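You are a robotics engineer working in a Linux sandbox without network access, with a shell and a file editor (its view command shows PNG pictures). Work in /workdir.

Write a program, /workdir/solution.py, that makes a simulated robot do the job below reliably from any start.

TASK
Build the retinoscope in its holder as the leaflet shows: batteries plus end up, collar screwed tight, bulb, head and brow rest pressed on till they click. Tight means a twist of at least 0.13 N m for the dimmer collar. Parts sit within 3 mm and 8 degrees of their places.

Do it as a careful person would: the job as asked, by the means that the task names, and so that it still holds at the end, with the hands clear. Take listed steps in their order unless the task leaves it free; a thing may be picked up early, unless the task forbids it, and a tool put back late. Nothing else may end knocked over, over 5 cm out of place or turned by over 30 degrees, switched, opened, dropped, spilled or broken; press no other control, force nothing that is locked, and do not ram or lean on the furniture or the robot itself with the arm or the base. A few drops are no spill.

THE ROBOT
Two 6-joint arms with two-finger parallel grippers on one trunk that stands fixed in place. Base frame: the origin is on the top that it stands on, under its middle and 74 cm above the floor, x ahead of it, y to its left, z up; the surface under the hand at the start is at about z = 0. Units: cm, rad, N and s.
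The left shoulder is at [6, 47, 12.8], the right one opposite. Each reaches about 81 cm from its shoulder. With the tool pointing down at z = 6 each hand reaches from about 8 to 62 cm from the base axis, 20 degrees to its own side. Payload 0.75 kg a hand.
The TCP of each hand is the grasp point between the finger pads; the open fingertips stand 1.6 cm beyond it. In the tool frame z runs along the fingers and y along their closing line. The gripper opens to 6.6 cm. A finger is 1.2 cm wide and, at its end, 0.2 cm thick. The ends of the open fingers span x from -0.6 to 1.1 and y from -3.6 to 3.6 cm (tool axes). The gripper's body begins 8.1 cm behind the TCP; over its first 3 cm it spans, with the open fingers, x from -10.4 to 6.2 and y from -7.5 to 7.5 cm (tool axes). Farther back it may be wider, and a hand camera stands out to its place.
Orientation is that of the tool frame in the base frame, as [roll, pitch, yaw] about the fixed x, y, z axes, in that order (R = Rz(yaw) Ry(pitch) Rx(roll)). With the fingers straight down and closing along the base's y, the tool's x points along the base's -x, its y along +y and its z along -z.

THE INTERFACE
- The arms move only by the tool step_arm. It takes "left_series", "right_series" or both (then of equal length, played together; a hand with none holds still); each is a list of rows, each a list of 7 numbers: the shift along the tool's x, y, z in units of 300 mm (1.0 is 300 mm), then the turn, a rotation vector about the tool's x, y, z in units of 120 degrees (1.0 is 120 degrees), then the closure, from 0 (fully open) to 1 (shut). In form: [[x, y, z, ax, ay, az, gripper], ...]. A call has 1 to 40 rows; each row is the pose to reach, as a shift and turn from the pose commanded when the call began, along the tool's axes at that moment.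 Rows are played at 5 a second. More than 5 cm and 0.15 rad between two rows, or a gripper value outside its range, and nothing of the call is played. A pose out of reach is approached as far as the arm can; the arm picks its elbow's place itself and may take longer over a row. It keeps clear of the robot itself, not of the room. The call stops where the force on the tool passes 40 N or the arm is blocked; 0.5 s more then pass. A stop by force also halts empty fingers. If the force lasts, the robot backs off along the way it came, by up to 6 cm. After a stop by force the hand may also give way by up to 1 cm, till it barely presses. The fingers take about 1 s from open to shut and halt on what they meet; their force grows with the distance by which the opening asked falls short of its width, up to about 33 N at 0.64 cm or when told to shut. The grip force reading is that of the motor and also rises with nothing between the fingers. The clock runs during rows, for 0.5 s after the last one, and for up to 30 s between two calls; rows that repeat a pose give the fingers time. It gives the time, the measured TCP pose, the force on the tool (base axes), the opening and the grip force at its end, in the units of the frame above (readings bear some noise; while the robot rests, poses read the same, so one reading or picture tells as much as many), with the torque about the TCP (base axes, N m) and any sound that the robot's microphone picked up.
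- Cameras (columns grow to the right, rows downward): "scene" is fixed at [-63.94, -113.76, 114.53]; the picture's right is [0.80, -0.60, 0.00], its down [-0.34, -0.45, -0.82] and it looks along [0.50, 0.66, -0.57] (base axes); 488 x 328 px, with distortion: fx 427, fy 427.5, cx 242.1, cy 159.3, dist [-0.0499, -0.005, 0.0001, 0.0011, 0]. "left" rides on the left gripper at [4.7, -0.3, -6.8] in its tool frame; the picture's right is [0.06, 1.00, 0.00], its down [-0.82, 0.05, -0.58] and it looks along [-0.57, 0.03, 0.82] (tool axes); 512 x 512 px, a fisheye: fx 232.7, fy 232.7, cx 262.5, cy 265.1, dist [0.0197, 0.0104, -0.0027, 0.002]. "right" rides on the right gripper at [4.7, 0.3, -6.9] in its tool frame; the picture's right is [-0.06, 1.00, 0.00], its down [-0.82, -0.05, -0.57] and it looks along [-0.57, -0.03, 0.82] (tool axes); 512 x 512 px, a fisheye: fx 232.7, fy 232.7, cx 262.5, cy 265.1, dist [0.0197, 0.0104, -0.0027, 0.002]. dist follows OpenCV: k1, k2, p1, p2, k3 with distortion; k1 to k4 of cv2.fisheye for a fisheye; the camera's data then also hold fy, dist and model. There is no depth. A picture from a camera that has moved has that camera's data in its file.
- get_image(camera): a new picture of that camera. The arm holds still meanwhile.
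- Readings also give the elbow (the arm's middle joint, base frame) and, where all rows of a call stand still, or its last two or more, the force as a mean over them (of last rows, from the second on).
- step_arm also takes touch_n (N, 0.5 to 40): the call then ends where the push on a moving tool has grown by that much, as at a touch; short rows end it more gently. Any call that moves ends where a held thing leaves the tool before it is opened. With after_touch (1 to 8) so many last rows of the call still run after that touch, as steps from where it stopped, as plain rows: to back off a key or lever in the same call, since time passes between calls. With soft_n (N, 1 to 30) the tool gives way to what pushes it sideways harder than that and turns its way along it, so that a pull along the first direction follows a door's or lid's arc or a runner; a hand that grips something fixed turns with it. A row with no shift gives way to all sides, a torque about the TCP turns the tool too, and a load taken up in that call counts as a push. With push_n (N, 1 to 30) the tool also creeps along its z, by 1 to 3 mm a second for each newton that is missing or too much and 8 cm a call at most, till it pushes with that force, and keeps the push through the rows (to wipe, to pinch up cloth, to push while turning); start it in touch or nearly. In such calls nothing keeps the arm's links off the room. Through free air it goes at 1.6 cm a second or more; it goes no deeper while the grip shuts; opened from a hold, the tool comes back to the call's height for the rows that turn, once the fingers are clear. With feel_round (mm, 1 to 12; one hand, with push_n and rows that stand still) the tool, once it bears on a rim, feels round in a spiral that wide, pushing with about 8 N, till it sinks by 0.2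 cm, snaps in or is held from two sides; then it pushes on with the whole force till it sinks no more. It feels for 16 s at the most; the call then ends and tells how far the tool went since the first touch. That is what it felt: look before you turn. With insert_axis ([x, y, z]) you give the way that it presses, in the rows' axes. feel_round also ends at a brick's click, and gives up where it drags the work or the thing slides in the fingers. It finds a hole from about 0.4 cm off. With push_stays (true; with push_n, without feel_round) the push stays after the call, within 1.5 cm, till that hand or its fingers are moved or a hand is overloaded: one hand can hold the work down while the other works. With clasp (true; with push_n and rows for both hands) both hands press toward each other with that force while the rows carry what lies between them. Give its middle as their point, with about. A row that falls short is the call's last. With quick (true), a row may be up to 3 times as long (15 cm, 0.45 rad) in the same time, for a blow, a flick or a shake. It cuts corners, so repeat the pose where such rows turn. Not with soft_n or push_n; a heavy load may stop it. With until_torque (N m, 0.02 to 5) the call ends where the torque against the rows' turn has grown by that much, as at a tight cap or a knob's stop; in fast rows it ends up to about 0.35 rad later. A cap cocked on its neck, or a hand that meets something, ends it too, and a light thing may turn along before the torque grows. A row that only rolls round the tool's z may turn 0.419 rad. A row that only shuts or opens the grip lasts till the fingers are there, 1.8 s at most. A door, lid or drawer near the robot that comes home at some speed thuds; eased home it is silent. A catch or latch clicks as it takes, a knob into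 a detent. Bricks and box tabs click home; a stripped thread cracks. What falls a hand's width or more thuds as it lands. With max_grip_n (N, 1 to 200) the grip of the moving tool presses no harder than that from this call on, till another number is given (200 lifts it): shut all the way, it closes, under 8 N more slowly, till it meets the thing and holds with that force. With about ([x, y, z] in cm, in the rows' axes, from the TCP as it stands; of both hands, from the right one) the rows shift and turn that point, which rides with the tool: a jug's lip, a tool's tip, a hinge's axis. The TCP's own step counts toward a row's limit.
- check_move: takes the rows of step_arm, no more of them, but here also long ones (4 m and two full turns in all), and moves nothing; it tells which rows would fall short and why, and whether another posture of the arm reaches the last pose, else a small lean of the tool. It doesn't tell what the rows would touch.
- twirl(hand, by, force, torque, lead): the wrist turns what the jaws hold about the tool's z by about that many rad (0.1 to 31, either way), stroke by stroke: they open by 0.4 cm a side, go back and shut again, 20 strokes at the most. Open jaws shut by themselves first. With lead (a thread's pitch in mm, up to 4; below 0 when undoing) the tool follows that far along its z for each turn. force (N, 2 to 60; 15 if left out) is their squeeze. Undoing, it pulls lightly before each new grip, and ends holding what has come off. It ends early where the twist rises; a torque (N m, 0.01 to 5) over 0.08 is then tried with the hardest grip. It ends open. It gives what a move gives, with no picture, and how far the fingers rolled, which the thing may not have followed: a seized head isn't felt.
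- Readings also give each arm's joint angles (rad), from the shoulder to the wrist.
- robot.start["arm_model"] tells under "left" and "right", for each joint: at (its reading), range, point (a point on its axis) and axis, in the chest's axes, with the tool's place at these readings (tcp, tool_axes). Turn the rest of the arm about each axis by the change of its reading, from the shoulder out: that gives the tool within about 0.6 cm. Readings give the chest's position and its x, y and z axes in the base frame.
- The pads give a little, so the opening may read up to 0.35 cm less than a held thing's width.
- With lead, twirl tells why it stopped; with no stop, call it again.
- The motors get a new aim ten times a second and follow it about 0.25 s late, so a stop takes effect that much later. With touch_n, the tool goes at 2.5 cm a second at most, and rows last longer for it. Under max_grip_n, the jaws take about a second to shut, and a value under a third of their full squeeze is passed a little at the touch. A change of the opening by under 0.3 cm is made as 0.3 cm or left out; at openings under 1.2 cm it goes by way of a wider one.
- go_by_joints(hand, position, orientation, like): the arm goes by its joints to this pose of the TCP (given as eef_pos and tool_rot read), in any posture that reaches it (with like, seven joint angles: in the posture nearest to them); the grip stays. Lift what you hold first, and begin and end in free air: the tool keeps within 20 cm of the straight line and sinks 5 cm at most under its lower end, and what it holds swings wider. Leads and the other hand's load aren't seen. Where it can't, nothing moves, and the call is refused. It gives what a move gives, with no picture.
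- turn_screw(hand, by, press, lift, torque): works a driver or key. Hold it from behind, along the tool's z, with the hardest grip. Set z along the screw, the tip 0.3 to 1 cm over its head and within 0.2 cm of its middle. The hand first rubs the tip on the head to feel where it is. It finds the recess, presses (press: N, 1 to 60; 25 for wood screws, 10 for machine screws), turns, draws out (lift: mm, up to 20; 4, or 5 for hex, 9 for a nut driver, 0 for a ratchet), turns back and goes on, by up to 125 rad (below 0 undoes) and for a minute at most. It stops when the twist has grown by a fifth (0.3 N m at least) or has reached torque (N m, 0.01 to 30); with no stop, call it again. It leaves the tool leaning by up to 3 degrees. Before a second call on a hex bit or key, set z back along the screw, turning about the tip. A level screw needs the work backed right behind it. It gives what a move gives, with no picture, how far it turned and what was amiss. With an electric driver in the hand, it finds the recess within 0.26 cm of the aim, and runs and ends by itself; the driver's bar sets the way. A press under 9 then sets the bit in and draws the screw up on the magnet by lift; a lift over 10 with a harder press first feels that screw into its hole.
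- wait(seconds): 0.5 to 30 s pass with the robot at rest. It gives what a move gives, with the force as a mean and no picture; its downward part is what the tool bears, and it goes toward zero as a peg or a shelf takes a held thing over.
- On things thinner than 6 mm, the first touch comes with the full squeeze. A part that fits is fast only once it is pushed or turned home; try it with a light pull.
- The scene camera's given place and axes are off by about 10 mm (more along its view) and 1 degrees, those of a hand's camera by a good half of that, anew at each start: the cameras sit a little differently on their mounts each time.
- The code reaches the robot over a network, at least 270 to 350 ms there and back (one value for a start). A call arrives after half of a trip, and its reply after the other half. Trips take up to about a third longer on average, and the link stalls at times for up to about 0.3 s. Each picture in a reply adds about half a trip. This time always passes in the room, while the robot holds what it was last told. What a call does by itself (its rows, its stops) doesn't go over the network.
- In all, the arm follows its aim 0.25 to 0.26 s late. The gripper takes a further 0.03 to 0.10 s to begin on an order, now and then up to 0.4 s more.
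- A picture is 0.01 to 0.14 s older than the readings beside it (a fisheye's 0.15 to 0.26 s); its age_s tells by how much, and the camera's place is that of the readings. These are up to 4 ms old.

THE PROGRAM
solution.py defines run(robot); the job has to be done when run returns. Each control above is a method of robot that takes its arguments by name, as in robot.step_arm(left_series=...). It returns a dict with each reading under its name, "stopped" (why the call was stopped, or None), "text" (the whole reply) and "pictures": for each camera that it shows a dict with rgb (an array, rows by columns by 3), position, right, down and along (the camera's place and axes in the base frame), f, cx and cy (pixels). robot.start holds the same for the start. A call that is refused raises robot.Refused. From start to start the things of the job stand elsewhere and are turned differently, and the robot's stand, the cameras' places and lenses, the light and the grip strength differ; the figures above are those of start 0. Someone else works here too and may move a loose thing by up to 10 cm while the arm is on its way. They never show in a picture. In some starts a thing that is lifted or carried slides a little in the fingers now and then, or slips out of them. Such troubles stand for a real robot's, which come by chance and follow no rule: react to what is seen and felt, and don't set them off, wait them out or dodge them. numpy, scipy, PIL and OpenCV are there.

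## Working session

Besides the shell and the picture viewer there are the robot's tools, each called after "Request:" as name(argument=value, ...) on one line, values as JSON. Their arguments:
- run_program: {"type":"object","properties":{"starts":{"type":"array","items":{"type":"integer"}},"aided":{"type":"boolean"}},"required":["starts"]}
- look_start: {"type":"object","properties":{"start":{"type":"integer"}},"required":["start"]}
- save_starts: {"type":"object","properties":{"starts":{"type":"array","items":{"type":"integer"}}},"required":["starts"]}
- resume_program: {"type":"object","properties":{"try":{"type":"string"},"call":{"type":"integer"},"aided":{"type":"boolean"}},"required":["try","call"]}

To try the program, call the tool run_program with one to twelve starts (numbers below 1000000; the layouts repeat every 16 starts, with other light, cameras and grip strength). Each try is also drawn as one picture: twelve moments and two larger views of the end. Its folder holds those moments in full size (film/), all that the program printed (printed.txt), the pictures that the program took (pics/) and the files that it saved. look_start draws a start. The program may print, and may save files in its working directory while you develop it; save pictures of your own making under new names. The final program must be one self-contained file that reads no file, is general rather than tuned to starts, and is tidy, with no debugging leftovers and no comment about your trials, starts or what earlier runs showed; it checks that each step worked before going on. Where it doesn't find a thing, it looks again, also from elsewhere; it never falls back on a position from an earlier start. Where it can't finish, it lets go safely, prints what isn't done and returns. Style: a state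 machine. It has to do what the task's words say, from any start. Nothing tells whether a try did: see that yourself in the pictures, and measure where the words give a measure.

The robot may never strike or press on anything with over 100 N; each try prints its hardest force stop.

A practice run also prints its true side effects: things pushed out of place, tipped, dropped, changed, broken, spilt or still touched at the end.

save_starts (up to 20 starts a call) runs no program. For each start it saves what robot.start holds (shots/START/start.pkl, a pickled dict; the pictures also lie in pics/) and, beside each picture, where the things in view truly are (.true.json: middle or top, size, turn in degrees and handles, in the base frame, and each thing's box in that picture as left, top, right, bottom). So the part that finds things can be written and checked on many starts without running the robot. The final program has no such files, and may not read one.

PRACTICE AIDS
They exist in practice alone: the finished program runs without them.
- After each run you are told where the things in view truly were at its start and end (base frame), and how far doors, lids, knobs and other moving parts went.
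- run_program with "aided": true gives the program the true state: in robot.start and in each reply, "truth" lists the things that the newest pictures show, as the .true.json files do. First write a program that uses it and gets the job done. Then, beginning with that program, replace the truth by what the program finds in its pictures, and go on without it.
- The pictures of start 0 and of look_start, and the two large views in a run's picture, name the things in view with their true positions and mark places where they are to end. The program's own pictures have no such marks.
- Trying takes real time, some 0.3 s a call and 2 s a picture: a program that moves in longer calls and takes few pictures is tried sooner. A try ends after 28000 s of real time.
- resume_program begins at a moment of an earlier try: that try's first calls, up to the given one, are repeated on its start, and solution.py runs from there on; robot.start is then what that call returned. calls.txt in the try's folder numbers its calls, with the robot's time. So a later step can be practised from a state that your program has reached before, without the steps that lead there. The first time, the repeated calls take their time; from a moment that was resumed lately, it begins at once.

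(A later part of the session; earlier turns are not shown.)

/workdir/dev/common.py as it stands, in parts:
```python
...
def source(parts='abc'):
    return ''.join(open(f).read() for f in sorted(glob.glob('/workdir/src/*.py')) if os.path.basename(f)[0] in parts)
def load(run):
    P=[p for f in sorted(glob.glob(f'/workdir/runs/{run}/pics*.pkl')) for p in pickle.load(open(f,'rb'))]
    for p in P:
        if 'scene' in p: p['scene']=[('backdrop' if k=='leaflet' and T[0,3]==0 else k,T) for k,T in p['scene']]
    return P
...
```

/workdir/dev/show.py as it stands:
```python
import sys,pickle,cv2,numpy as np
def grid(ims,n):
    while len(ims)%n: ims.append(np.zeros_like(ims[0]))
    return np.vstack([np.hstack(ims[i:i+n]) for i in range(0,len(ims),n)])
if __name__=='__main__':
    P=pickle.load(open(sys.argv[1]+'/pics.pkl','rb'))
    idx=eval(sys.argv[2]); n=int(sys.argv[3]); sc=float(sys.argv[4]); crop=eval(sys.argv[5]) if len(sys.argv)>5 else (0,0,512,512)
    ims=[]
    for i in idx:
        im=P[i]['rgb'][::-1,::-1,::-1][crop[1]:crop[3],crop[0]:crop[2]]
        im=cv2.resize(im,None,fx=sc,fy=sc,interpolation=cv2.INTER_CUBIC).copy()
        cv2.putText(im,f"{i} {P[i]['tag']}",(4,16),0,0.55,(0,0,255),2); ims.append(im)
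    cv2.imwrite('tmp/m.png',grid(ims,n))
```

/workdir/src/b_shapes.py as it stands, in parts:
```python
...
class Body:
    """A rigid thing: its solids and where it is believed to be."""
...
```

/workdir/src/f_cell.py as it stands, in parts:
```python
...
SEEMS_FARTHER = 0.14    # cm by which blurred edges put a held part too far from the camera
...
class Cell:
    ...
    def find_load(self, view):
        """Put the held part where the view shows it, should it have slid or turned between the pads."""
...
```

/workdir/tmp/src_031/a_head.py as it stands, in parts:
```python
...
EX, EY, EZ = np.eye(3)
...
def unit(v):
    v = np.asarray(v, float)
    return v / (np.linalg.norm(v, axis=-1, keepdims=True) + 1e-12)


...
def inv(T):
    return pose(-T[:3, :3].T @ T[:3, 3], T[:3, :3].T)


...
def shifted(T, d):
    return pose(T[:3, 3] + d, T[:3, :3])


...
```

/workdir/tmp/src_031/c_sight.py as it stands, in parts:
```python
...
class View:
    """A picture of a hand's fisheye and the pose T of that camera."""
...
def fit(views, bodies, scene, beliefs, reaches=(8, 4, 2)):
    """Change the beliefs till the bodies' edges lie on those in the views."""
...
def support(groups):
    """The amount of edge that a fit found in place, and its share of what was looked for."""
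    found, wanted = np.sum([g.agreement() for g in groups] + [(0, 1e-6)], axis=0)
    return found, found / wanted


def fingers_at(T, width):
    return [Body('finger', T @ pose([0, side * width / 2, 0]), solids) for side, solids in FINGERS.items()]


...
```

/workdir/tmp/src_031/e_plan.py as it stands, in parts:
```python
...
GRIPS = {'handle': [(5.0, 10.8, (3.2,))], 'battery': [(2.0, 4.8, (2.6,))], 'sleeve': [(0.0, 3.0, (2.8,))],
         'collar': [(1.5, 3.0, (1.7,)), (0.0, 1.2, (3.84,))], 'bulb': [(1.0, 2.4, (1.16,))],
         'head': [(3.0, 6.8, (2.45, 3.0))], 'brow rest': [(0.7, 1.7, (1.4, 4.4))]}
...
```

```bash
cd /workdir; cat src/f_cell.py; cat src/e_plan.py
```

```text
# ---------------------------------------------------------------- the workplace

PARKS = {'left': pose([26, 30, 24], tool_axes(-45)), 'right': pose([27, -36, 24], tool_axes(30))}
COARSE_FINGER = np.vstack([s.skin(1.2) for s in FINGERS[1]])
RAISE_ARM = np.array([0, -1, 0, 0, 0.6, 0])
SIGHTLINE = unit([-0.27, 0, 1])
OVERVIEWS = {'left': [(22, 8, -50, 15, 28), (18, 4, -115, 20, 30), (24, -4, -80, 25, 32)],
             'right': [(24, -8, 60, 15, 30), (14, -4, 100, 15, 31), (8, -18, 140, 5, 29), (14, -22, 20, 5, 29), (12, -22, -60, -5, 28)]}
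CONSPICUOUS = ('sleeve', 'battery', 'head', 'collar', 'handle', 'bulb', 'brow rest')
SEEMS_FARTHER = 0.14    # cm by which blurred edges put a held part too far from the camera
DRIFT = np.diag(np.r_[[0] * 9, [0.0015] * 3, [0.04] * 3, [0] * 7] ** 2)


class Trouble(Exception):
    """A step did not work."""


def share_of(body, views):
    """The share of the body's edges that these views showed in place."""
    return support([g for view in views for g in view.edges if g.body is body])[1]


def overlap(a, b):
    return min(a.distance(b.centre[None])[0], b.distance(a.centre[None])[0]) < 0.3


class Cell:
    """The two hands, the things that are known to be around, and moves that keep clear of them."""

    def __init__(self, robot):
        self.robot = robot
        self.hands = [Hand(robot, 'left'), Hand(robot, 'right')]
        self.fixtures = [Body('mast', pose()), Body('backdrop', pose())]
        self.fixtures += [Body('pedestal', pose(hand.shoulder * [1, 1, 0])) for hand in self.hands]
        self.board = self.holder = None
        self.loose, self.stack = [], []
        self.unseen = 12.0      # the height up to which there may be things that are not known
        self.rng = np.random.default_rng(0)

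    @property
    def marks(self):
        return [b for b in (self.board, self.holder) if b]

    @property
    def scene(self):
        return self.fixtures + self.marks + self.loose + self.stack

    def without(self, part):
        return [b for b in self.scene if b is not part]

    def other(self, hand):
        return self.hands[hand is self.hands[0]]

    def rooms(self, hand, path, alone=False):
        """Along a path, how far the hand, its load and its arm stay from each kind of hindrance."""
        tools = np.array([hand.true(hand.chain(q)[2], q) for q in path])
        points = [finger_points([hand.width], COARSE_FINGER)[0], BULK_SKIN]
        points += [carry(hand.hold, hand.load.corners[::3])] if hand.load else []
        arms, others = np.array([arm_points(hand, q) for q in path]), self.without(hand.load)
        far = self.other(hand)
        far = np.vstack([arm_points(far, far.q), carry(far.T, np.vstack([BULK_CORNERS, np.zeros(3)]))])
        near = np.concatenate([arms, spread(tools, np.vstack([BULK_CORNERS, np.zeros(3)]))], 1)
        apart = np.linalg.norm(near[:, :, None] - far, axis=-1).min((1, 2)) - 6 + 99 * alone
        points = spread(tools, np.vstack(points))
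        return tools, np.array([room_for(points, others), room_for(arms[:, 3:], others, 7) - 3.5, apart,
                                3 * (own_room(tools, arms) - 3.3), points[..., 2].min(1) - self.unseen])

    def route(self, hand, q):
        """A path of joint angles to q that keeps clear of things: a lift at both ends, bent further where it has to be."""
        low, high = np.maximum(hand.limits[:, 0] + 0.1, [-9, -9, 0.5, -9, 0.3, -9]), hand.limits[:, 1] - 0.1

        def trial(vias):
            stops = [hand.q, *np.clip(np.reshape(vias, (-1, 6)), low, high), q]
            path = [p for a, b in zip(stops, stops[1:]) for p in hand.sweep(a, b)]
            tools, rooms = self.rooms(hand, [hand.q] + path)
            ends = [rooms[:, [k]] - 0.3 + 0.25 * np.linalg.norm(tools[:, :3, 3] - tools[k, :3, 3], axis=1) for k in (0, -1)]
            lack = np.maximum(np.minimum(np.minimum(*ends), 2.5) - rooms, 0)
            safe = (rooms[:4] > np.minimum(rooms[:4, [0, -1]].min(1, keepdims=True) - 0.3, 1.0)).all()
            return (lack * (1 + lack)).sum() + 3 * (not safe), safe, path

        tries = []
        for lifts in sorted(itertools.product((0, 0.12, 0.3, 0.55), repeat=2), key=sum):
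            vias = [end + lift * RAISE_ARM for end, lift in zip((hand.q, q), lifts)]
            lack, safe, path = trial([via for via, lift in zip(vias, lifts) if lift])
            if not lack:
                return path
            tries.append((lack, safe, path, np.array([vias[0], np.mean(vias, axis=0), vias[1]])))
        best = min(tries, key=lambda t: t[0])
        for _ in range(250):
            change = self.rng.normal(0, [0.2, 0.15, 0.2, 0.3, 0.25, 0.5], (3, 6)) * self.rng.choice([0.25, 0.6, 1.5])
            vias = best[3] + change * (self.rng.random((3, 1)) < 0.5) * (self.rng.random(6) < 0.6)
            best = min(best, (*trial(vias), vias), key=lambda t: t[0])
            if best[0] < 0.3:
                break
        if not best[1]:
            raise Trouble(f'no free way for the {hand.name} hand')
        return best[2]

    def travel(self, hand, T):
        far = self.other(hand)
        if gap(far.T, PARKS[far.name])[0] > 3 and gap(T, PARKS[hand.name])[0] > 3:
            self.travel(far, PARKS[far.name])
        hand.shunned.append(T)
        stopped = hand.follow(self.route(hand, hand.joints(T)))['stopped']
        if stopped or gap(hand.T, T)[0] > 1.5:
            raise Trouble(stopped or f'the {hand.name} hand did not get to its place')
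        hand.shunned.pop()

    def shoot(self, hand):
        view = hand.view(hand.picture())
        far = self.other(hand)
        view.blockers += [Body('palm', far.T, PALM + [LENS_BLOCK])] + [Body('palm', f.T, f.solids) for f in fingers_at(far.T, far.width)]
        return view

    def look(self, hand, bodies=(), beliefs=()):
        """Take a picture, and correct the arm's errors, its load's place and the beliefs about the bodies by it."""
        view, load, beliefs = self.shoot(hand), hand.load, list(beliefs)
        if load:
            load.T = shifted(load.T, SEEMS_FARTHER * unit(load.centre - view.centre))
            beliefs.append(self.find_load(view))
        loads = [load] * bool(load)
        arm = Belief(hand.doubt + DRIFT).link([view] + view.blockers[:2] + loads, hand.T[:3, 3], view.basis)
        slid = loose([self.board], (0.04, 0.04, 1e-3), (0.01, 0.01, 0.2))
        view.edges = fit([view], loads + list(bodies) + self.marks, self.scene, [arm, slid] + beliefs)
        hand.flaws, hand.doubt = hand.flaws + arm.moved, arm.doubt
        if load:
            hand.hold = inv(hand.true(hand.reading, hand.q)) @ shifted(load.T, SEEMS_FARTHER * unit(view.centre - load.centre))
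        hand.update()
        return view

    def find_load(self, view):
        """Put the held part where the view shows it, should it have slid or turned between the pads."""
        hand, scene = view.hand, self.scene
        part, R, pads = hand.load, hand.T[:3, :3], carry(hand.T, [0.33, 0, 0.8])
        before, between = part.T, carry(hand.T, block((0, 0.33, 0.66), (0,), (-0.5, 0.3, 0.9, 1.4)))
        swings = 2 if part.kind == 'handle' else 1

        def pinched(shift, tilt):
            spread = np.diag(np.r_[shift, 0.03, shift, np.radians([0.4, tilt, 0.5])] ** 2)
            return Belief(spread).link([part], pads, np.kron(np.eye(2), R))

        def settled(T):
            """How likely the pose next to T is: the farther the part would have slid, the more it has to show."""
            part.T = T
            found, share = support(fit([view], [part], scene, [pinched(0.15, 3)]))
            slide = np.linalg.norm(carry(part.T @ inv(before), pads) - pads) + gap(before, part.T)[1] / 20 / swings
            return np.log1p(found * share) - 0.6 * slide, share, part.T

        odds, share, _ = settled(before)
        tries = []
        if share < 0.42:
            along, down = part.axis * np.sign(-part.axis[2]), unit(R[2, 1] * R[:, 1] - EZ)
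            slides = [d * way for way in (along, down) for d in (0.3, 0.6, 0.9, 1.3, 1.7)] + [0 * EZ, -0.35 * along, -0.7 * along]
            for slide, pivot in itertools.product(slides, 8 * np.arange(-2 * swings, 2 * swings + 1)):
                part.T = turned(shifted(before, slide), about(R[:, 1], pivot), pads)
                if part.distance(between).min() < 0:
                    tries.append((promise(view, part, scene, 5), part.T))
        tries = [settled(T) for _, T in sorted(tries, key=lambda t: -t[0])[:4]]
        part.T = max([(odds + 0.2, share, before)] + tries, key=lambda t: t[0])[2]
        return pinched(0.12, 2.5)

    def gaze(self, hand, point, heading, lean, distance):
        """The tool's pose from which the camera sees the point, clear of the fingers."""
        R = tool_axes(heading, lean)
        return pose(point - R @ (distance * SIGHTLINE + hand.mount[:3, 3]), R)

    def free(self, hand, T, room=2.2):
        return np.isfinite(hand.strain(T)) and self.rooms(hand, [hand.joints(T)], alone=True)[1].min() > room

    def survey(self, stray):
        """Look over the table with each empty hand, from places that stray so far from the usual ones."""
        self.unseen, views = 12.0, []
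        for hand in [hand for hand in self.hands if not hand.load]:
            for overview in OVERVIEWS[hand.name]:
                x, y, heading, lean, distance = overview + self.rng.normal(size=5) * stray * [5, 6, 20, 6, 0]
                places = (self.gaze(hand, np.array([x, y, 0]), heading, lean, distance + more) for more in range(0, 16, 3))
                T = next((T for T in places if self.free(hand, T)), None)
                if T is not None:
                    self.travel(hand, T)
                    hand.grip(OPEN)
                    views.append(self.shoot(hand))
            if hand.mount is hand.nominal:
                hand.grip(3.0)
                hand.mount = find_mount([view for view in views if view.hand is hand] + [self.shoot(hand)], hand.nominal)
                hand.grip(OPEN)
        if not (self.holder and self.find_marks(views, afresh=False) or self.find_marks(views, afresh=True)):
            raise Trouble('the board and the holder are not both seen')
        self.fixtures[1], self.unseen = find_leaflet(views), 6.0
        return views

    def find_marks(self, views, afresh):
        """Fit the board, the holder and the arms' errors to the views; tells whether both things show."""
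        arms = [Belief(hand.doubt + DRIFT) for hand in self.hands]
        for view in views:
            view.T, view.blockers[:2] = view.tool @ view.hand.mount, fingers_at(view.tool, view.width)
            arms[self.hands.index(view.hand)].link([view] + view.blockers[:2], view.tool[:3, 3], view.basis)

        def level(mark):
            return loose([mark], (1.5, 1.5, 1e-3), (0.01, 0.01, 8))

        def together(reaches):
            return support(fit(views, marks, self.fixtures + marks, arms + [level(b) for b in marks], reaches))[0]

        if afresh:
            evidence = [Evidence(view, self.fixtures) for view in views]
            marks = [Body(kind, next(Search(kind, evidence, []).rough()), SHAPES[kind][:count])
                     for kind, count in (('board', 1), ('holder', 2))]
            together((32, 24, 16, 10, 6, 4))
            boards = [Body('board', marks[0].T @ pose(R=about(EZ, yaw))) for yaw in range(0, 360, 90)]
            marks[0] = max(boards, key=lambda b: np.prod(support(fit(views, [b], self.fixtures + [b], [level(b)], (5, 3)))))
            holders = []
            for yaw in (0, 90):
                marks[1] = Body('holder', marks[1].T @ pose(R=about(EZ, yaw)))
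                holders.append((together((16, 10, 6, 4, 3)), marks[1]))
            marks[1] = max(holders, key=lambda h: h[0])[1]
        else:
            marks = [Body(mark.kind, mark.T) for mark in self.marks]
        together((16, 10, 6, 4))
        shakes = [loose([view] + view.blockers[:2], 0.04, 0.1, view.tool[:3, 3]) for view in views]
        groups = fit(views, marks, self.fixtures + marks, arms + shakes + [level(b) for b in marks], (5, 3, 2))
        self.shares = [support([g for g in groups if g.body is mark])[1] for mark in marks]
        if min(self.shares) < (0.2 if afresh else 0.3):
            return False
        if afresh and label_side(marks[1], views) < 0:
            marks[1].T = marks[1].T @ pose(R=about(EZ, 180))
        for hand, arm in zip(self.hands, arms):
            hand.flaws, hand.doubt = hand.flaws + arm.moved, arm.doubt
            hand.update()
        for part in self.stack:
            part.T = marks[1].T @ inv(self.holder.T) @ part.T
        self.board, self.holder = marks
        return True

    def find_parts(self, views, kinds):
        """Find these loose parts; a doubtful one waits till the plain ones no longer confuse the search."""
        self.loose, kinds = [], list(kinds)
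        evidence = [Evidence(view, self.scene) for view in views]
        for least in (0.33, 0.22, 0.12):
            for kind in sorted(kinds, key=CONSPICUOUS.index):
                part = Search(kind, evidence, self.scene).best()
                rivals = [b for b in self.loose if overlap(b, part)]
                if part.share < least or not part.shows(0.05, -0.05) or any(b.merit > part.merit for b in rivals):
                    continue
                kinds.remove(kind)
                self.loose = [b for b in self.loose if b not in rivals] + [part]
                kinds += [b.kind for b in rivals]
                if rivals:
                    evidence = [Evidence(view, self.scene) for view in views]
                for e in evidence:
                    e.add(part)

    def viewpoints(self, part):
        """A hand and two of its poses that show the part well from different sides."""
        options, points, others = [], carry(part.T, part.corners[::5]), self.without(part)
        for hand in self.hands:
            places = []
            for heading in range(0, 360, 24):
                for lean in (25, 10, -5):
                    for distance in (17, 21, 26):
                        T = self.gaze(hand, part.centre, heading, lean, distance + 0.3 * part.radius)
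                        if self.free(hand, T):
                            way = points + np.linspace(0.05, 0.6, 12)[:, None, None] * (carry(T, hand.mount[:3, 3]) - points)
                            hidden = (room_for(np.swapaxes(way, 0, 1), others, 0.5) < 0).mean()
                            cost = hand.strain(T) + 4 * hidden + (25 - lean) / 30 + (distance - 17) / 8
                            x, y, _ = abs(bearing(part, carry(T, hand.mount[:3, 3])))
                            cost += 12 * max(0.36 - x, 0) * (part.kind == 'brow rest')
                            places.append((cost, heading, max(0.62 - y, 0) * (part.kind == 'head'), T))
                            break
            parked = gap(hand.T, PARKS[hand.name])[0] < 3
            for pair in itertools.combinations(places, 2):
                costs, headings, sideways, poses = zip(*pair)
< truncated lines 274-298 >
...n TWO_FACED:
            T = Drawing(part, views, others).find_tab() if part.kind == 'brow rest' else part.T
            part.T = T if T[:3, 0] @ before[:3, 0] > 0 else T @ END_FOR_END
            distance, twist = gap(part.T, before)
            part.lead *= distance < 1.5 and twist < 30
            self.weigh_facing(part, views, 0.5)
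        return views

    def weigh_facing(self, part, views, weight):
        """Add what the views tell about the side of the head's lens or the brow rest's round end, and believe the sum."""
        lead = sum((lens_lead if part.kind == 'head' else end_lead)(part, view, self.without(part)) for view in views)
        self.last_lead = lead
        lead = part.lead + weight * lead
        part.T, part.lead = part.T @ END_FOR_END if lead < 0 else part.T, min(abs(lead), 0.4)

    def refit(self, part, view):
        """Correct a resting part's pose by one more view; tells the share of its edges that show."""
        tries, before = [], part.T
        for reaches in ((3, 2), (8, 4, 2)):
            part.T = before
            groups = fit([view], [part], self.scene, [loose([part], (0.25, 0.25, 0.02), (0.5, 0.5, 4))], reaches)
            tries.append((support(groups)[1], part.T))
        share, part.T = max(tries, key=lambda t: t[0])
        return share

    def missing(self, views, parts):
        """Those of the parts that the views should show well and do not."""
        gone = []
        for part in parts:
            twin = Body(part.kind, part.T)
            groups = fit(views, [twin], self.without(part) + [twin], [loose([twin], 0.25, 3)], (6, 3))
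            found, share = support(groups)
            part.seen = (found, share)
            if share < 0.12 and sum(g.weights.sum() for g in groups) > 30:
                gone.append(part)
        return gone


# ---------------------------------------------------------------- planning

# Where pads may bear on a part: from and to along its axis, and its width across y and x (one for a round place).
GRIPS = {'handle': [(5.0, 10.8, (3.2,))], 'battery': [(2.0, 4.8, (2.6,))], 'sleeve': [(0.0, 3.0, (2.8,))],
         'collar': [(1.5, 3.0, (1.7,)), (0.0, 1.2, (3.84,))], 'bulb': [(1.0, 2.4, (1.16,))],
         'head': [(3.0, 6.8, (2.45, 3.0))], 'brow rest': [(0.7, 1.7, (1.4, 4.4))]}
LENGTHS = {'battery': 5.0, 'sleeve': 3.0, 'brow rest': 1.8}     # of the parts that may be taken end to end when they lie
# How a part may be put down to be taken anew, as turns about its x and y, and the risk that it then falls or rolls.
STANCES = {'handle': [(0, 0, 0), (0, 90, 4)], 'battery': [(0, 0, 0), (90, 0, 1.5)], 'sleeve': [(0, 0, 0), (90, 0, 1.5)],
           'collar': [(0, 0, 0), (120, 0, 2)], 'bulb': [(90, 0, 0)], 'brow rest': [(90, 0, 0), (-90, 0, 0), (0, 0, 4)],
           'head': [(92, 0, 0), (-90, 0, 0), (0, 90, 0), (0, -90, 0), (0, 0, 3)]}
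STAGES = [(28, -3), (29, -14), (30, 8), (27, -25), (8, -4), (29, 18), (16, -32), (10, 18)]
HOVER, REGRASP, STUCK = 6.0, 2.5, 60.0

FINGER_SKIN = np.vstack([FINGERS[1][0].skin(0.55), FINGERS[1][1].skin(1.3)])
BULK_SKIN = np.vstack([s.skin(spacing) for s, spacing in zip(PALM + [LENS_BLOCK], (1.7, 2.4, 1.7, 1.3))])
TIP_SKIN = FINGER_SKIN[FINGER_SKIN[:, 2] > -0.5]
BULK_CORNERS = np.vstack([s.corners for s in PALM + [LENS_BLOCK]])
HAND_CORNERS = np.vstack([BULK_CORNERS, block((0,), (-5, 5), (-4, 1))])


def finger_points(widths, points=FINGER_SKIN):
    right = points + np.asarray(widths, float)[:, None, None] * EY / 2
    return np.concatenate([right, right * [1, -1, 1]], 1)


def raised(poses, height):
    poses = poses.copy()
    poses[..., 2, 3] += height
    return poses


def room_for(points, bodies, within=3.0):
    """For each set of points, how far it stays from the table and the bodies."""
    flat = points.reshape(-1, 3)
    return np.min([flat[:, 2]] + [b.distance(flat, within) for b in bodies], axis=0).reshape(points.shape[:-1]).min(-1)


def above_table(tools, widths):
    tips = spread(tools, finger_points(widths, FINGER_TIP[:4]))
    return (tips[..., 2].min(-1) > 0.05) & (spread(tools, BULK_CORNERS)[..., 2].min(-1) > 0.6)


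def arm_points(hand, q):
    """Points along the middle of the upper arm and the forearm."""
    _, (shoulder, _, elbow, wrist, _, _), _ = hand.chain(q)
    s = np.linspace(0, 1, 9)[:, None]
    return np.vstack([shoulder + s * (elbow - shoulder), elbow + s * (wrist - elbow)])


def own_room(tools, arms):
    """How far the hand stays from the middle of its forearm; the thicker upper arm counts as nearer."""
    def least(points, line):
        return np.linalg.norm(spread(tools, points)[..., None, :] - line[..., None, :, :], axis=-1).min((-1, -2))
    return np.minimum(least(PALM[2].corners, arms[..., 9:, :]), least(HAND_CORNERS, arms[..., :9, :]) - 2.4)


def resting(kind, R, x, y, floor=0.0):
    """The part turned by R, with its middle over x, y, standing on floor."""
    body = Body(kind)
    middle = R @ body.middle
    return pose([x - middle[0], y - middle[1], floor - (body.corners @ R[2]).min()], R)


def grasps(kind, T):
    """Tool poses in the part's frame that pinch it from above as it is at T, with their widths and costs."""
    upright = abs(T[2, 2]) > 0.9 and kind != 'brow rest'
    level = heading_of(T[2]) if abs(T[2, 2]) < 0.998 else 0.0
    poses, spans, costs = [np.zeros((0, 4, 4))], [], []
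    for low, high, widths in GRIPS[kind]:
        heights = np.r_[np.linspace(high - 0.2, max(low + 0.3, high - 2.1), 4), [low + 0.8] * (high - low > 5)]
        depths = (0.3, 0.75, 1.1) if upright else (0.3, 0.7, 1.0, 1.15, 1.28, 1.4)
        height, depth = (a.reshape(-1, 1) for a in np.meshgrid(heights, depths))
        line = np.arange(low, high, 0.05)[:, None] * EZ
        for k, heading in enumerate(level + np.arange(0, 360, 15) if len(widths) == 1 else (0, 90, 180, 270)):
            for lean in range(-180, 180, 10 if upright else 5):
                R = tool_axes(heading, lean)
                if abs(T[2, :3] @ R[:, 1]) < (0.15 if len(widths) == 1 else 0.4) and T[2, :3] @ R[:, 2] < -0.62:
                    places = height * EZ - 0.33 * R[:, 0] - depth * R[:, 2]
                    x, _, z = np.moveaxis((line - places[:, None]) @ R, -1, 0)
                    contact = 0.05 * ((z < 1.55) & (z > -1.0) & (abs(x - 0.33) < 0.48 + 0.25 * (1.6 - z))).sum(1)
                    poses.append(np.array([pose(p, R) for p in places]))
                    spans += [widths[k % len(widths)]] * len(places)
                    costs += list(1.5 * dearth(contact, 0.5, 1.9) + 0.2 * depth[:, 0])
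    if kind in LENGTHS and abs(T[2, 2]) < 0.35:
        for side, lean, depth in itertools.product((1, -1), range(-50, 51, 10), (0.3, 0.7, 1.0, 1.15)):
            down = about(EZ, level + lean) @ -EX
            R = np.c_[cross(side * EZ, down), side * EZ, down]
            poses.append([pose(LENGTHS[kind] / 2 * EZ - 0.33 * R[:, 0] - depth * down, R)])
            spans, costs = spans + [LENGTHS[kind]], costs + [2 + 0.2 * depth]
    keep = np.isfinite(costs)
    return np.concatenate(poses)[keep], np.array(spans)[keep], np.array(costs)[keep]


class Leg:
    """One carry of a part by one hand: the grasps and goals that there are, and the best of them."""

    def __init__(self, hand, part, start, choices, goals, entry, others, tight):
        self.hand, self.part, self.start, self.goals, self.others = hand, part, start, goals, others
        self.final, self.held = entry > 0, hand.load is part and start is part.T
        self.play, self.least = (0.6, -0.08) if tight else (1.3, 0.05)
        poses, widths, costs = choices
        if not self.held:
            picks = start @ poses
            costs = costs + hand.strain(picks) + hand.strain(raised(picks, 4)) / 2 + 1.5 * (1 + picks[:, 2, 2])
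            keep = np.isfinite(costs + hand.strain(picks @ pose([0, 0, -HOVER]))) & above_table(picks, widths)
            poses, widths, costs = poses[keep], widths[keep], costs[keep]
        self.poses, self.widths = poses, widths
        places = goals @ poses[:, None]
        self.costs = costs[:, None] + hand.strain(places) + hand.strain(raised(places, entry + 2.5)) / 2
        self.costs += 4 * (1 + places[..., 2, 2]) + 1.5 * self.final * dearth(-places[..., 2, 0], -1.1, 0.3)
        self.costs[(abs(places[..., 2, 1]) > 0.2) | (places[..., 2, 2] > -0.3)] = np.inf
        self.cost = self.costs.min(initial=np.inf)

    def ends(self, grasps, goals):
        return np.concatenate([self.start @ self.poses[grasps], self.goals[goals] @ self.poses[grasps]])

    def tip_cost(self, grasps, goals):
        """What it costs that the fingertips come close to the part's own steps or to other things."""
        widths, tools = self.widths[grasps], self.ends(grasps, goals)
        own = spread(self.poses[grasps], finger_points(widths + 0.5, TIP_SKIN))
        own = Body(self.part.kind, pose()).distance(own.reshape(-1, 3), 0.3).reshape(len(grasps), -1).min(1)
        points = np.concatenate([finger_points(widths + play, TIP_SKIN) for play in (0, self.play)], 1)
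        room = room_for(spread(tools, np.tile(points, (2, 1, 1))), self.others, 0.3).reshape(2, -1)
        return dearth(own, 0.1, 0.24) + dearth(room[0], self.least, 0.3), dearth(room[1], self.least, 0.3)

    def hand_cost(self, grasps, goals):
        """What it costs that the rest of the hand and the arm come close to things, at the two ends and near them."""
        costs = []
        for tool, backs in zip(self.ends(grasps, goals), ((1.5, 3.5, HOVER), ())):
            fingers, arm = finger_points(self.widths[grasps] + self.play)[0], arm_points(self.hand, self.hand.solve(tool))
            way = np.array([raised(tool, 1.5), raised(tool, 4)] + [tool @ pose([0, 0, -back]) for back in backs])
            costs.append(dearth(room_for(carry(tool, fingers[fingers[:, 2] < -0.5]), self.others, 0.6), self.least + 0.1, 0.6)
                         + dearth(room_for(carry(tool, BULK_SKIN), self.others, 1.6), 0.6, 1.6)
                         + dearth(room_for(spread(way, np.vstack([fingers, BULK_SKIN])), self.others, 0.6).min(), self.least, 0.6)
                         + dearth(min(own_room(tool, arm), room_for(arm[3:], self.others, 7)), 4, 6))
        return costs

    def choose(self, bound):
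        """Try the cheapest grasps against the things around, till the best one is known or costs more than bound."""
        picked, placed = np.zeros(len(self.costs), int), np.zeros(self.costs.shape, int)
        for _ in range(120):
            if not self.cost < bound:
                break
            goals = self.costs.argmin(1)
            best = self.costs[np.arange(len(goals)), goals]
            order = np.argsort(best)[:(best < bound).sum()]
            level = placed[order, goals[order]]
            if level[0] == 2:
                self.grasp, self.width, self.goal = self.poses[order[0]], self.widths[order[0]], self.goals[goals[order[0]]]
                return self.cost
            batch, test = (order[:1], self.hand_cost) if level[0] else (order[level == 0][:250], self.tip_cost)
            at_start, at_goal = test(batch, goals[batch])
            at_start = np.where(self.held, 0, at_start)
            self.costs[batch] += np.where(picked[batch] <= level[0], at_start, 0)[:, None]
            self.costs[batch, goals[batch]] += at_goal
            picked[batch], placed[batch, goals[batch]] = np.maximum(picked[batch], level[0] + 1), level[0] + 1
            if level[0] and not np.isfinite(at_start):
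                self.costs[(abs(self.poses - self.poses[batch]).max((1, 2)) < 0.5)
                           & (abs(self.poses - self.poses[batch])[:, :3, :3].max((1, 2)) < 0.01)] = np.inf
            elif not level[0]:
                self.costs[batch[np.isinf(at_goal)]] = np.inf
                self.costs[batch] += np.where(placed[batch] == 0, at_goal[:, None], 0)
                placed[batch] = np.maximum(placed[batch], 1)
            self.cost = self.costs.min()
        return np.inf


def cheapest(legs, bound=STUCK):
    best = None
    for leg in sorted(legs, key=lambda leg: leg.cost):
        if leg.choose(bound) < bound:
            best, bound = leg, leg.cost
    return best


def stagings(part, others, hands):
    """Sets of poses in which the part could be put down on the bare table, with the risk of that."""
    def effort(T):
        return sum(np.linalg.norm(hand.shoulder - T[:3, 3]) for hand in hands)

    points = np.vstack([part.corners[::3], (part.corners[::3] + part.middle) / 2])
    stances = [(about(EX, rx) @ about(EY, ry), risk) for rx, ry, risk in STANCES[part.kind]]
    for R, risk in stances + [(part.T[:3, :3], 15)]:
        for yaw in [0] if R[2, 2] > 0.999 and FOLDS.get(part.kind) != 1 else range(0, 360, 30):
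            poses = [resting(part.kind, about(EZ, yaw) @ R, x, y) for x, y in STAGES]
            poses = [T for T in poses if min(b.distance(carry(T, points)).min() for b in others) > 2.3]
            for T in poses[:2] + sorted(poses[2:], key=effort)[:1]:
                yield twins(part.kind, T, keyed=False), risk


def plan(hands, part, goals, entry, others, direct=True, tight=False):
    """The next leg on the part's way to one of the goals: direct, or to the table for a better grasp."""
    takers = [h for h in hands if h.load is part]
    if takers:
        choices = inv(takers[0].hold)[None], np.array([takers[0].width + 0.15]), np.zeros(1)
    else:
        takers, choices = hands, grasps(part.kind, part.T)
    best = cheapest([Leg(h, part, part.T, choices, goals, entry, others, tight) for h in takers if direct])
    bound = best.cost if best else np.inf
    if bound < REGRASP + 1.5:
        return best
    options, known = [], {}
    for stage, risk in stagings(part, others, takers):
        firsts = [Leg(h, part, part.T, choices, stage, 0, others, tight) for h in takers]
        if np.isfinite(min(leg.cost for leg in firsts)):
            attitude = tuple(stage[0][2, :3].round(2))
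            if attitude not in known:
                known[attitude] = grasps(part.kind, stage[0])
            seconds = [Leg(h, part, stage[0], known[attitude], goals, entry, others, False) for h in hands]
            stuck = STUCK + angle(stage[0][:3, 2], EZ)
            least = risk + min(leg.cost for leg in firsts) / 2 + min(stuck, *(leg.cost for leg in seconds))
            options.append((least, len(options), risk, firsts, seconds, stuck))
    tried = 0
    for least, _, risk, firsts, seconds, stuck in sorted(options):
        if least + REGRASP > bound or bound < STUCK and tried > 5 or tried > 20:
            break
        first = cheapest(firsts)
        if first:
            second, tried = cheapest(seconds), tried + 1
            total = REGRASP + risk + first.cost / 2 + (second.cost if second else stuck)
            if total < bound:
                best, bound, first.then = first, total, second
    return best or (None if tight else plan(hands, part, goals, entry, others, direct, True))
```

```bash
cd /workdir; export OMP_NUM_THREADS=1 OPENBLAS_NUM_THREADS=1; cat dev/view.py | head -40; ls dev; python dev/view.py 032_start76 "101,102,103" 200 500 3 b
```

```text
"""view.py RUN idx [half] [size] [ncols] [before]: pictures with the believed scene drawn in"""
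from common import *
exec(source('abc'))
P=load(sys.argv[1]); idx=eval(sys.argv[2]); a=sys.argv[3:]+['']*5; half=int(a[0] or 150); size=int(a[1] or 400); n=int(a[2] or 4); ims=[]
for i in idx:
    p=P[i]; v=View(p); T,scene=p['before'] if a[3]=='b' else (p['T'],p['scene']); v.T=T; c=eval(a[4] or '(258,215)')
    im=overlay(v,[],c,half,size)
    if a[3]!='n': wire(im,v,[Body(k,T) for k,T in scene if k not in('mast','leaflet','backdrop','board') and v.faces(Body(k,T))],c,half,size)
    cv2.putText(im,f"{i} {p['tag']}",(4,14),0,0.5,(0,0,255),1,cv2.LINE_AA); ims.append(im)
cv2.imwrite('tmp/m.png',grid(ims,min(n,len(ims))))
cal.py
cbrow.py
cm.py
cm2.py
common.py
cover.py
crop.py
ed.py
ev.py
fake.py
ff.sh
heights.py
lay.py
layouts.py
mkbrow.py
mkcases.py
mkends.py
mkheads.py
mkheld.py
mklay.py
par.sh
rbrow.py
shape.py
show.py
t1.py
t10.py
t2.py
t3.py
t4.py
t5.py
t6.py
t7.py
t8.py
t9.py
tb.py
tbias.py
tbr.py
tbrow.py
tc.py
td.py
tends.py
tends2.py
tends3.py
tends4.py
terr.py
terr2.py
tf.py
tfo.py
th.py
tha.py
thc.py
thd.py
thl.py
thl.sh
ti.py
tins.py
tk.py
tk2.py
tl.py
tle.py
tlens.py
tlev.py
tm.py
tmk.py
tp.py
tpall.sh
tpr.py
tq.py
tr.sh
tsu.py
tsv.py
ttab.py
tvote.py
twb.py
two.sh
v1.py
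v2.py
vh.py
view.py
yaws.py
zb.py
zm.py
zoom.py
```

View /workdir/tmp/m.png

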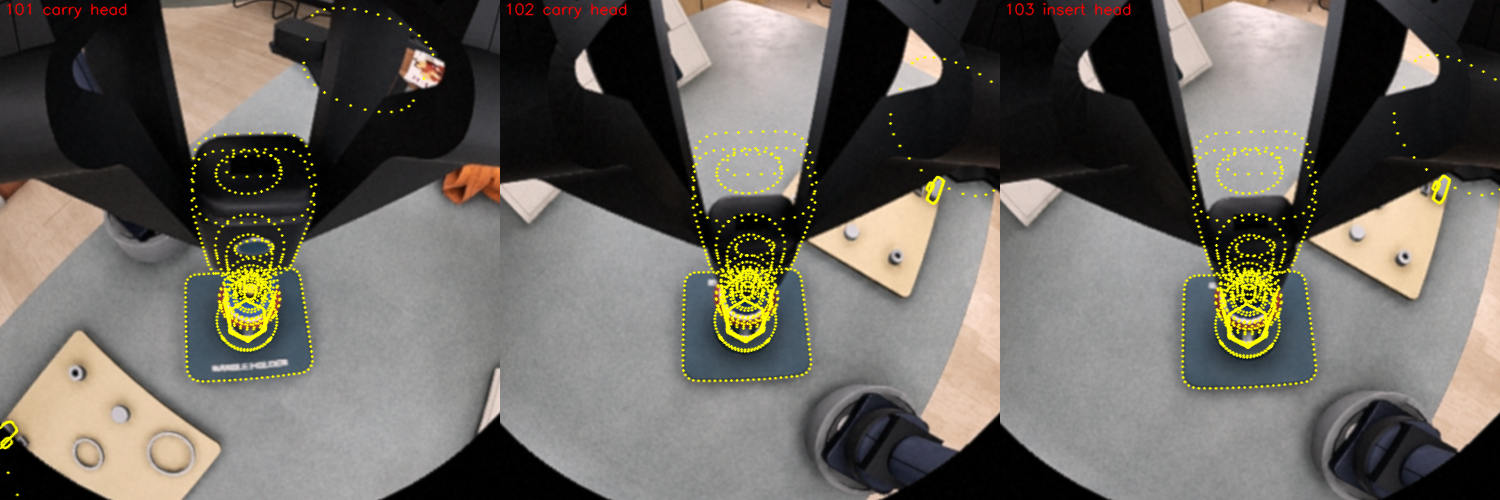

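```bash
cd /workdir; cat dev/common.py; echo ------; cat dev/mkheld.py; echo ------; cat dev/thl.py; echo -----; cat dev/thl.sh; cat dev/ed.py; ls tmp | head -80
```

```text
import glob,pickle,sys,time,os
sys.path.insert(0,'/workdir/dev')
from show import grid
def source(parts='abc'):
    return ''.join(open(f).read() for f in sorted(glob.glob('/workdir/src/*.py')) if os.path.basename(f)[0] in parts)
def load(run):
    P=[p for f in sorted(glob.glob(f'/workdir/runs/{run}/pics*.pkl')) for p in pickle.load(open(f,'rb'))]
    for p in P:
        if 'scene' in p: p['scene']=[('backdrop' if k=='leaflet' and T[0,3]==0 else k,T) for k,T in p['scene']]
    return P
def tru(p,name,k=0): return [o for o in p['truth'] if name in o['name']][k]
def overlay(view,groups,centre=None,half=256,size=512,rgb=None,found=False):
    import numpy as np,cv2
    c=np.array([255.5,255.5]) if centre is None else np.array(centre); s=size/(2*half)
    M=np.array([[-s,0,s*c[0]+size/2],[0,-s,s*c[1]+size/2]])
    im=cv2.warpAffine(np.clip(view.rgb,0,255).astype(np.uint8)[:,:,::-1].copy(),M,(size,size),flags=cv2.INTER_CUBIC)
    for g in groups:
        if g.view is view:
            X=g.points@g.body.T[:3,:3].T+g.body.T[:3,3]
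            for i,p in enumerate(view.project(X)):
                q=M@np.r_[p,1]; t=1 if g.trust is None else g.trust[i]
                cv2.circle(im,(int(q[0]*16),int(q[1]*16)),20,(0,255,0) if t>0.3 else (0,0,255),-1,cv2.LINE_AA,4)
    return im
def wire(im,view,bodies,centre=None,half=256,size=512,col=(0,255,255)):
    import numpy as np,cv2
    c=np.array([255.5,255.5]) if centre is None else np.array(centre); s=size/(2*half)
    M=np.array([[-s,0,s*c[0]+size/2],[0,-s,s*c[1]+size/2]])
    for b in bodies:
        eye=(view.T[:3,3]-b.T[:3,3])@b.T[:3,:3]
        for so in b.solids:
            for p in view.project(so.points[so.outline(eye)]@b.T[:3,:3].T+b.T[:3,3]):
                q=M@np.r_[p,1]; cv2.circle(im,(int(q[0]*16),int(q[1]*16)),12,col,-1,cv2.LINE_AA,4)
    return im
------
"""collect sequences of pictures with a held part -> tmp/held.pkl"""
from common import *
exec(source('abc'))
NAMES={'handle':'pe handle','battery':'battery','sleeve':'sleeve','collar':'collar','bulb':'bulb','head':'head','brow rest':'brow'}
out=[]
for run in sorted(os.path.basename(r) for r in glob.glob('runs/0[2-9][0-9]_*') if os.path.exists(r+'/pics.pkl') and r[5:8]>='025'):
    P=load(run); seq=None; gauge=np.zeros(3)
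    for i,p in enumerate(P):
        if 'scene' not in p: continue
        ho=[o for o in p['truth'] or [] if 'holder' in o['name']]; hb=[T for k,T in p['scene'] if k=='holder']
        if ho and hb:
            g=Body('holder',hb[0]).centre-ho[0]['centre']
            if np.linalg.norm(g)<1.5: gauge=g
        if p.get('load') is None or 'before' not in p: seq=None; continue
        kind,T0=p['before'][1][p['load']]
        O=[o for o in p['truth'] if NAMES[kind] in o['name']]
        o=min(O,key=lambda o:np.linalg.norm(Body(kind,T0).centre-o['centre'])) if O else None
        if seq is None: seq=[]; out.append((run,kind,seq))
        seq.append(dict(p,i=i,true=o and (np.array(o['centre'])+gauge,o['tilt'],o['yaw']),truth=None))
pickle.dump(out,open('tmp/held.pkl','wb')); print(len(out),sum(len(s) for *_,s in out))
np.set_printoptions(precision=1,suppress=True)
for run,kind,seq in out:
    p=seq[0]; tool0=p['before'][0]@inv(p['mount']); hold=inv(tool0)@p['before'][1][p['load']][1]; s=''; worst=0
    for p in seq:
        tool=p['T']@inv(p['mount']); b=Body(kind,tool@hold); a=Body(kind,p['scene'][p['load']][1])
        if p['true'] is None: s+=' |%d none'%p['i']; continue
        d=tool[:3,:3].T@(p['true'][0]-b.centre); e=np.linalg.norm(a.centre-p['true'][0]); dt=p['true'][1]-angle(b.axis,EZ)
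        if kind=='sleeve' and abs(dt)>90: dt=0
        worst=max(worst,np.linalg.norm(d),e,abs(dt)/20)
        s+=' |%d%s %.1f,%.1f t%d e%.1f'%(p['i'],p['tag'][0],d[0],d[2],dt,e)
    if worst>0.42: print(run[1:3]+'_'+run[9:],kind[:4],p['hand'][0],'a%d'%np.degrees(np.arctan2(hold[0,2],-hold[2,2])),s[:230])
------
"""thl.py MODE half : replay held sequences (a = as is, s = with injected slides)"""
from common import *
exec(source('abcdef'))
if os.environ.get('V'): exec(open('dev/'+os.environ['V']).read())
S=pickle.load(open('tmp/held.pkl','rb')); mode=sys.argv[1]; half=int(sys.argv[2]); rng=np.random.default_rng(half)
class Stub: pass
class C(Cell):
    def __init__(s): pass
    scene=None
def step(p,kind,hold,c):
    v=View(p); v.T=p['T']; tool=p['T']@inv(p['mount']); v.blockers=fingers_at(tool,p['width']); h=v.hand=Stub(); h.T=tool; h.width=p['width']; b=h.load=Body(kind,tool@hold); h.hold=hold; v.tool=tool
    c.scene=[Body(k,T) for n,(k,T) in enumerate(p['scene']) if n!=p['load']]+[b]
    belief=c.find_load(v); sh=support(fit([v],[b],c.scene,[belief]))
    return b,inv(tool)@b.T,sh
res=[]
for run,kind,seq in S[half::2]:
    name=run[1:3]+'_'+run[9:]
    if (name,seq[0]['i']) in (('27_0',96),('28_15',19),('26_0',11)): continue
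    p=seq[0]; hold0=hold=inv(p['before'][0]@inv(p['mount']))@p['before'][1][p['load']][1]; c=C(); a=np.degrees(np.arctan2(hold[0,2],-hold[2,2]))
    if mode=='a':
        s=''; bad=False
        for p in seq[:4]:
            b,hold,sh=step(p,kind,hold,c)
            if p['true'] is None: continue
            tool=p['T']@inv(p['mount']); e0=np.linalg.norm(Body(kind,tool@hold0).centre-p['true'][0]); e=np.linalg.norm(b.centre-p['true'][0]); dt=abs(wrap(angle(b.axis,EZ)-p['true'][1],180))
            if kind=='sleeve': dt=min(dt,abs(wrap(180-angle(b.axis,EZ)-p['true'][1],180)))
            res.append((e0,e,dt)); bad|=e>max(0.5,e0+0.25) or dt>6; s+=' |%d %.1f>%.1f t%d %d/%.2f'%(p['i'],e0,e,dt,*sh)
        if bad: print(name,kind[:4],'a%d'%a,s)
    else:
        for p in seq[:2]:
            if p['true'] is None: continue
            tool=p['T']@inv(p['mount']); ref=step(p,kind,hold0,c)[0]
            if np.linalg.norm(ref.centre-p['true'][0])>0.45: continue
            d=rng.uniform(0.45,1.3 if kind in('handle','battery','head','sleeve') else 0.7); piv=rng.normal()*(12 if kind=='handle' else 5)
            down=unit(-EZ+tool[2,1]*tool[:3,1]); pads=carry(tool,[0.33,0,0.8])
            T=turned(shifted(ref.T,-d*down),about(tool[:3,1],piv),pads)
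            b,_,sh=step(p,kind,inv(tool)@T,c); e=np.linalg.norm(b.T[:3,3]-ref.T[:3,3]); side=np.linalg.norm(cross(b.T[:3,3]-ref.T[:3,3],ref.axis))
            res.append((d,e,side,list(GRIPS).index(kind),a))
pickle.dump(res,open('tmp/thl%s%d.pkl'%(mode,half),'wb'))
-----
#!/bin/bash
export OMP_NUM_THREADS=1 OPENBLAS_NUM_THREADS=1
for m in $1; do (python3 dev/thl.py $m 0 > tmp/o0.txt 2>&1 & python3 dev/thl.py $m 1 > tmp/o1.txt 2>&1; wait); cat tmp/o0.txt tmp/o1.txt | sort | cut -c1-200 | tail -${2:-30}
python3 - <<P
import pickle,numpy as np
r=np.array([x for h in (0,1) for x in pickle.load(open('tmp/thl$m%d.pkl'%h,'rb'))])
if '$m'=='a': print('n',len(r),'prior mean %.3f  fit mean %.3f  >0.5: %d  tilt mean %.2f >4: %d'%(r[:,0].mean(),r[:,1].mean(),(r[:,1]>0.5).sum(),r[:,2].mean(),(r[:,2]>4).sum()))
else:
    print('n',len(r),'recovered(<0.3) %.2f side(<0.25) %.2f worse %d'%((r[:,1]<0.3).mean(),(r[:,2]<0.25).mean(),(r[:,1]>r[:,0]+0.6).sum()),*['%s %.2f/%.2f'%(k,(r[r[:,3]==i,1]<0.3).mean(),(r[r[:,3]==i,2]<0.25).mean()) for i,k in enumerate('ha ba sl co bu he br'.split())],'| a>30 %.2f/%.2f'%((r[r[:,4]>30,1]<0.3).mean(),(r[r[:,4]>30,2]<0.25).mean()))
P
done
def sub(f,old,new,cnt=1):
    f='/workdir/'+f; s=open(f).read(); assert old in s,(f,old); open(f,'w').write(s.replace(old,new,cnt))
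def between(f,a,b,new):
    f='/workdir/'+f; s=open(f).read(); i=s.index(a); j=s.index(b,i); open(f,'w').write(s[:i]+new+s[j:])
R.pkl
R_check.pkl
R_locat.pkl
a.png
a.txt
a0.png
a1.png
a10.png
a11.png
a2.png
a3.png
a4.png
a5.png
a6.png
a7.png
a8.png
a9.png
args.txt
b.txt
b_old.py
brow.pkl
build.py
c1.txt
c2.txt
cal_005_start0.pkl
cal_005_start1.pkl
cal_005_start11.pkl
cal_005_start12.pkl
cal_005_start13.pkl
cal_005_start2.pkl
cal_005_start4.pkl
cal_005_start5.pkl
cal_005_start6.pkl
cal_005_start7.pkl
cal_005_start8.pkl
cal_005_start9.pkl
cal_009_start10.pkl
cal_009_start14.pkl
cal_009_start15.pkl
cal_009_start3.pkl
d1.py
d2.py
d3.py
d4.py
done1
e.py
ends.pkl
err.pkl
f1.txt
f2.txt
h0.txt
h1.txt
heads.pkl
held.pkl
lay0.pkl
lay1.pkl
lay10.pkl
lay11.pkl
lay12.pkl
lay13.pkl
lay14.pkl
lay15.pkl
lay2.pkl
lay3.pkl
lay4.pkl
lay5.pkl
lay6.pkl
lay7.pkl
lay8.pkl
lay9.pkl
layouts.pkl
m.png
m1.png
m16.png
m2.png
m8.png
o0.txt
o1.txt
p.txt
p1.txt
```

```bash
cd /workdir; export OMP_NUM_THREADS=1 OPENBLAS_NUM_THREADS=1
cat > dev/mkheld2.py <<'E'
"""collect every picture with a held part, with the belief before it -> tmp/held2.pkl"""
from common import *
exec(source('abc'))
NAMES={'handle':'pe handle','battery':'battery','sleeve':'sleeve','collar':'collar','bulb':'bulb','head':'head','brow rest':'brow'}
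out=[]
for run in sorted(os.path.basename(r) for r in glob.glob('runs/0[3-9][0-9]_*') if glob.glob(r+'/pics*.pkl') and r[5:8]>='031'):
    P=load(run); gauge=np.zeros(3)
    for i,p in enumerate(P):
        if 'scene' not in p: continue
        ho=[o for o in p['truth'] or [] if 'holder' in o['name']]; hb=[T for k,T in p['scene'] if k=='holder']
        if ho and hb:
            g=Body('holder',hb[0]).centre-ho[0]['centre']
            if np.linalg.norm(g)<1.5: gauge=g
        if p.get('load') is None or 'before' not in p: continue
        kind,T0=p['before'][1][p['load']]
        O=[o for o in p['truth'] if NAMES[kind] in o['name']]
        o=min(O,key=lambda o:np.linalg.norm(Body(kind,T0).centre-o['centre'])) if O else None
        if o: out.append(dict(p,run=run,kind=kind,i=i,true=(np.array(o['centre'])+gauge,o['tilt'],o['yaw']),truth=None))
pickle.dump(out,open('tmp/held2.pkl','wb')); print(len(out))
E
python dev/mkheld2.py
cat > dev/thl2.py <<'E'
"""thl2.py MODE half : replay held pictures (a = as is, s = with injected slides up to the fingertips)"""
from common import *
exec(source('abcdef'))
S=pickle.load(open('tmp/held2.pkl','rb')); mode=sys.argv[1]; half=int(sys.argv[2]); rng=np.random.default_rng(half)
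class Stub: pass
class C(Cell):
    def __init__(s): pass
    scene=None
def step(p,hold):
    c=C(); v=View(p); v.T=p['T']; tool=p['T']@inv(p['mount']); v.blockers=fingers_at(tool,p['width']); h=v.hand=Stub(); h.T=tool; h.width=p['width']; b=h.load=Body(p['kind'],tool@hold); h.hold=hold; v.tool=tool
    b.T=shifted(b.T,SEEMS_FARTHER*unit(b.centre-v.centre))
    c.scene=[Body(k,T) for n,(k,T) in enumerate(p['scene']) if n!=p['load']]+[b]
    belief=c.find_load(v); sh=support(fit([v],[b],c.scene,[belief])); b.T=shifted(b.T,-SEEMS_FARTHER*unit(b.centre-v.centre))
    return b,sh
res=[]; t0=time.time()
for p in S[half::2][::1 if mode=='a' else 2]:
    kind=p['kind']; tool=p['T']@inv(p['mount']); hold=inv(p['before'][0]@inv(p['mount']))@p['before'][1][p['load']][1]
    e0=np.linalg.norm(Body(kind,tool@hold).centre-p['true'][0])
    if mode=='s':
        if e0>0.35 or kind not in('handle','battery','head','sleeve') or p['tag'][0]!='c': continue
        d=rng.uniform(1.8,3.2); down=unit(-EZ+tool[2,1]*tool[:3,1]); hold=inv(tool)@shifted(tool@hold,-d*down); e0=d
    b,sh=step(p,hold); e=np.linalg.norm(b.centre-p['true'][0]); res.append((e0,e,list(GRIPS).index(kind)))
    if mode=='a' and (e>0.55 or e0>0.7): print(p['run'][1:3]+'_'+p['run'][9:],p['i'],p['tag'],'%.2f>%.2f %d/%.2f'%(e0,e,*sh))
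r=np.array(res); print('n',len(r),'prior %.3f fit %.3f >0.5: %d'%(r[:,0].mean(),r[:,1].mean(),(r[:,1]>0.5).sum()),*['%s %.2f'%(k,(r[r[:,2]==i,1]<0.5).mean()) for i,k in enumerate('ha ba sl co bu he br'.split()) if (r[:,2]==i).any()],'%.2fs each'%((time.time()-t0)/len(r)))
E
cat > dev/thl2.sh <<'E'
#!/bin/bash
export OMP_NUM_THREADS=1 OPENBLAS_NUM_THREADS=1
for m in $1; do (python3 dev/thl2.py $m 0 > tmp/o0.txt 2>&1 & python3 dev/thl2.py $m 1 > tmp/o1.txt 2>&1; wait); cat tmp/o0.txt tmp/o1.txt | sort | cut -c1-200 | tail -${2:-30}; done
E
time bash dev/thl2.sh a
```

```text
574
31_50 29 carry battery 1.68>0.45 40/0.53
31_53 50 carry battery 0.48>0.61 18/0.60
31_54 15 carry handle 0.68>0.59 87/0.45
31_54 19 carry handle 0.62>0.64 86/0.49
32_61 77 carry head 0.49>0.63 56/0.46
32_66 76 carry head 0.68>0.64 49/0.41
32_76 102 carry head 2.77>2.76 9/0.12
32_76 103 insert head 2.76>2.80 9/0.12
n 287 prior 0.195 fit 0.197 >0.5: 8 ha 0.97 ba 0.97 sl 1.00 co 1.00 bu 1.00 he 0.95 br 0.94 0.18s each
n 287 prior 0.207 fit 0.198 >0.5: 6 ha 0.97 ba 1.00 sl 1.00 co 1.00 bu 0.97 he 0.96 br 0.96 0.18s each
real	0m51.786s
user	1m41.031s
sys	0m1.290s
```

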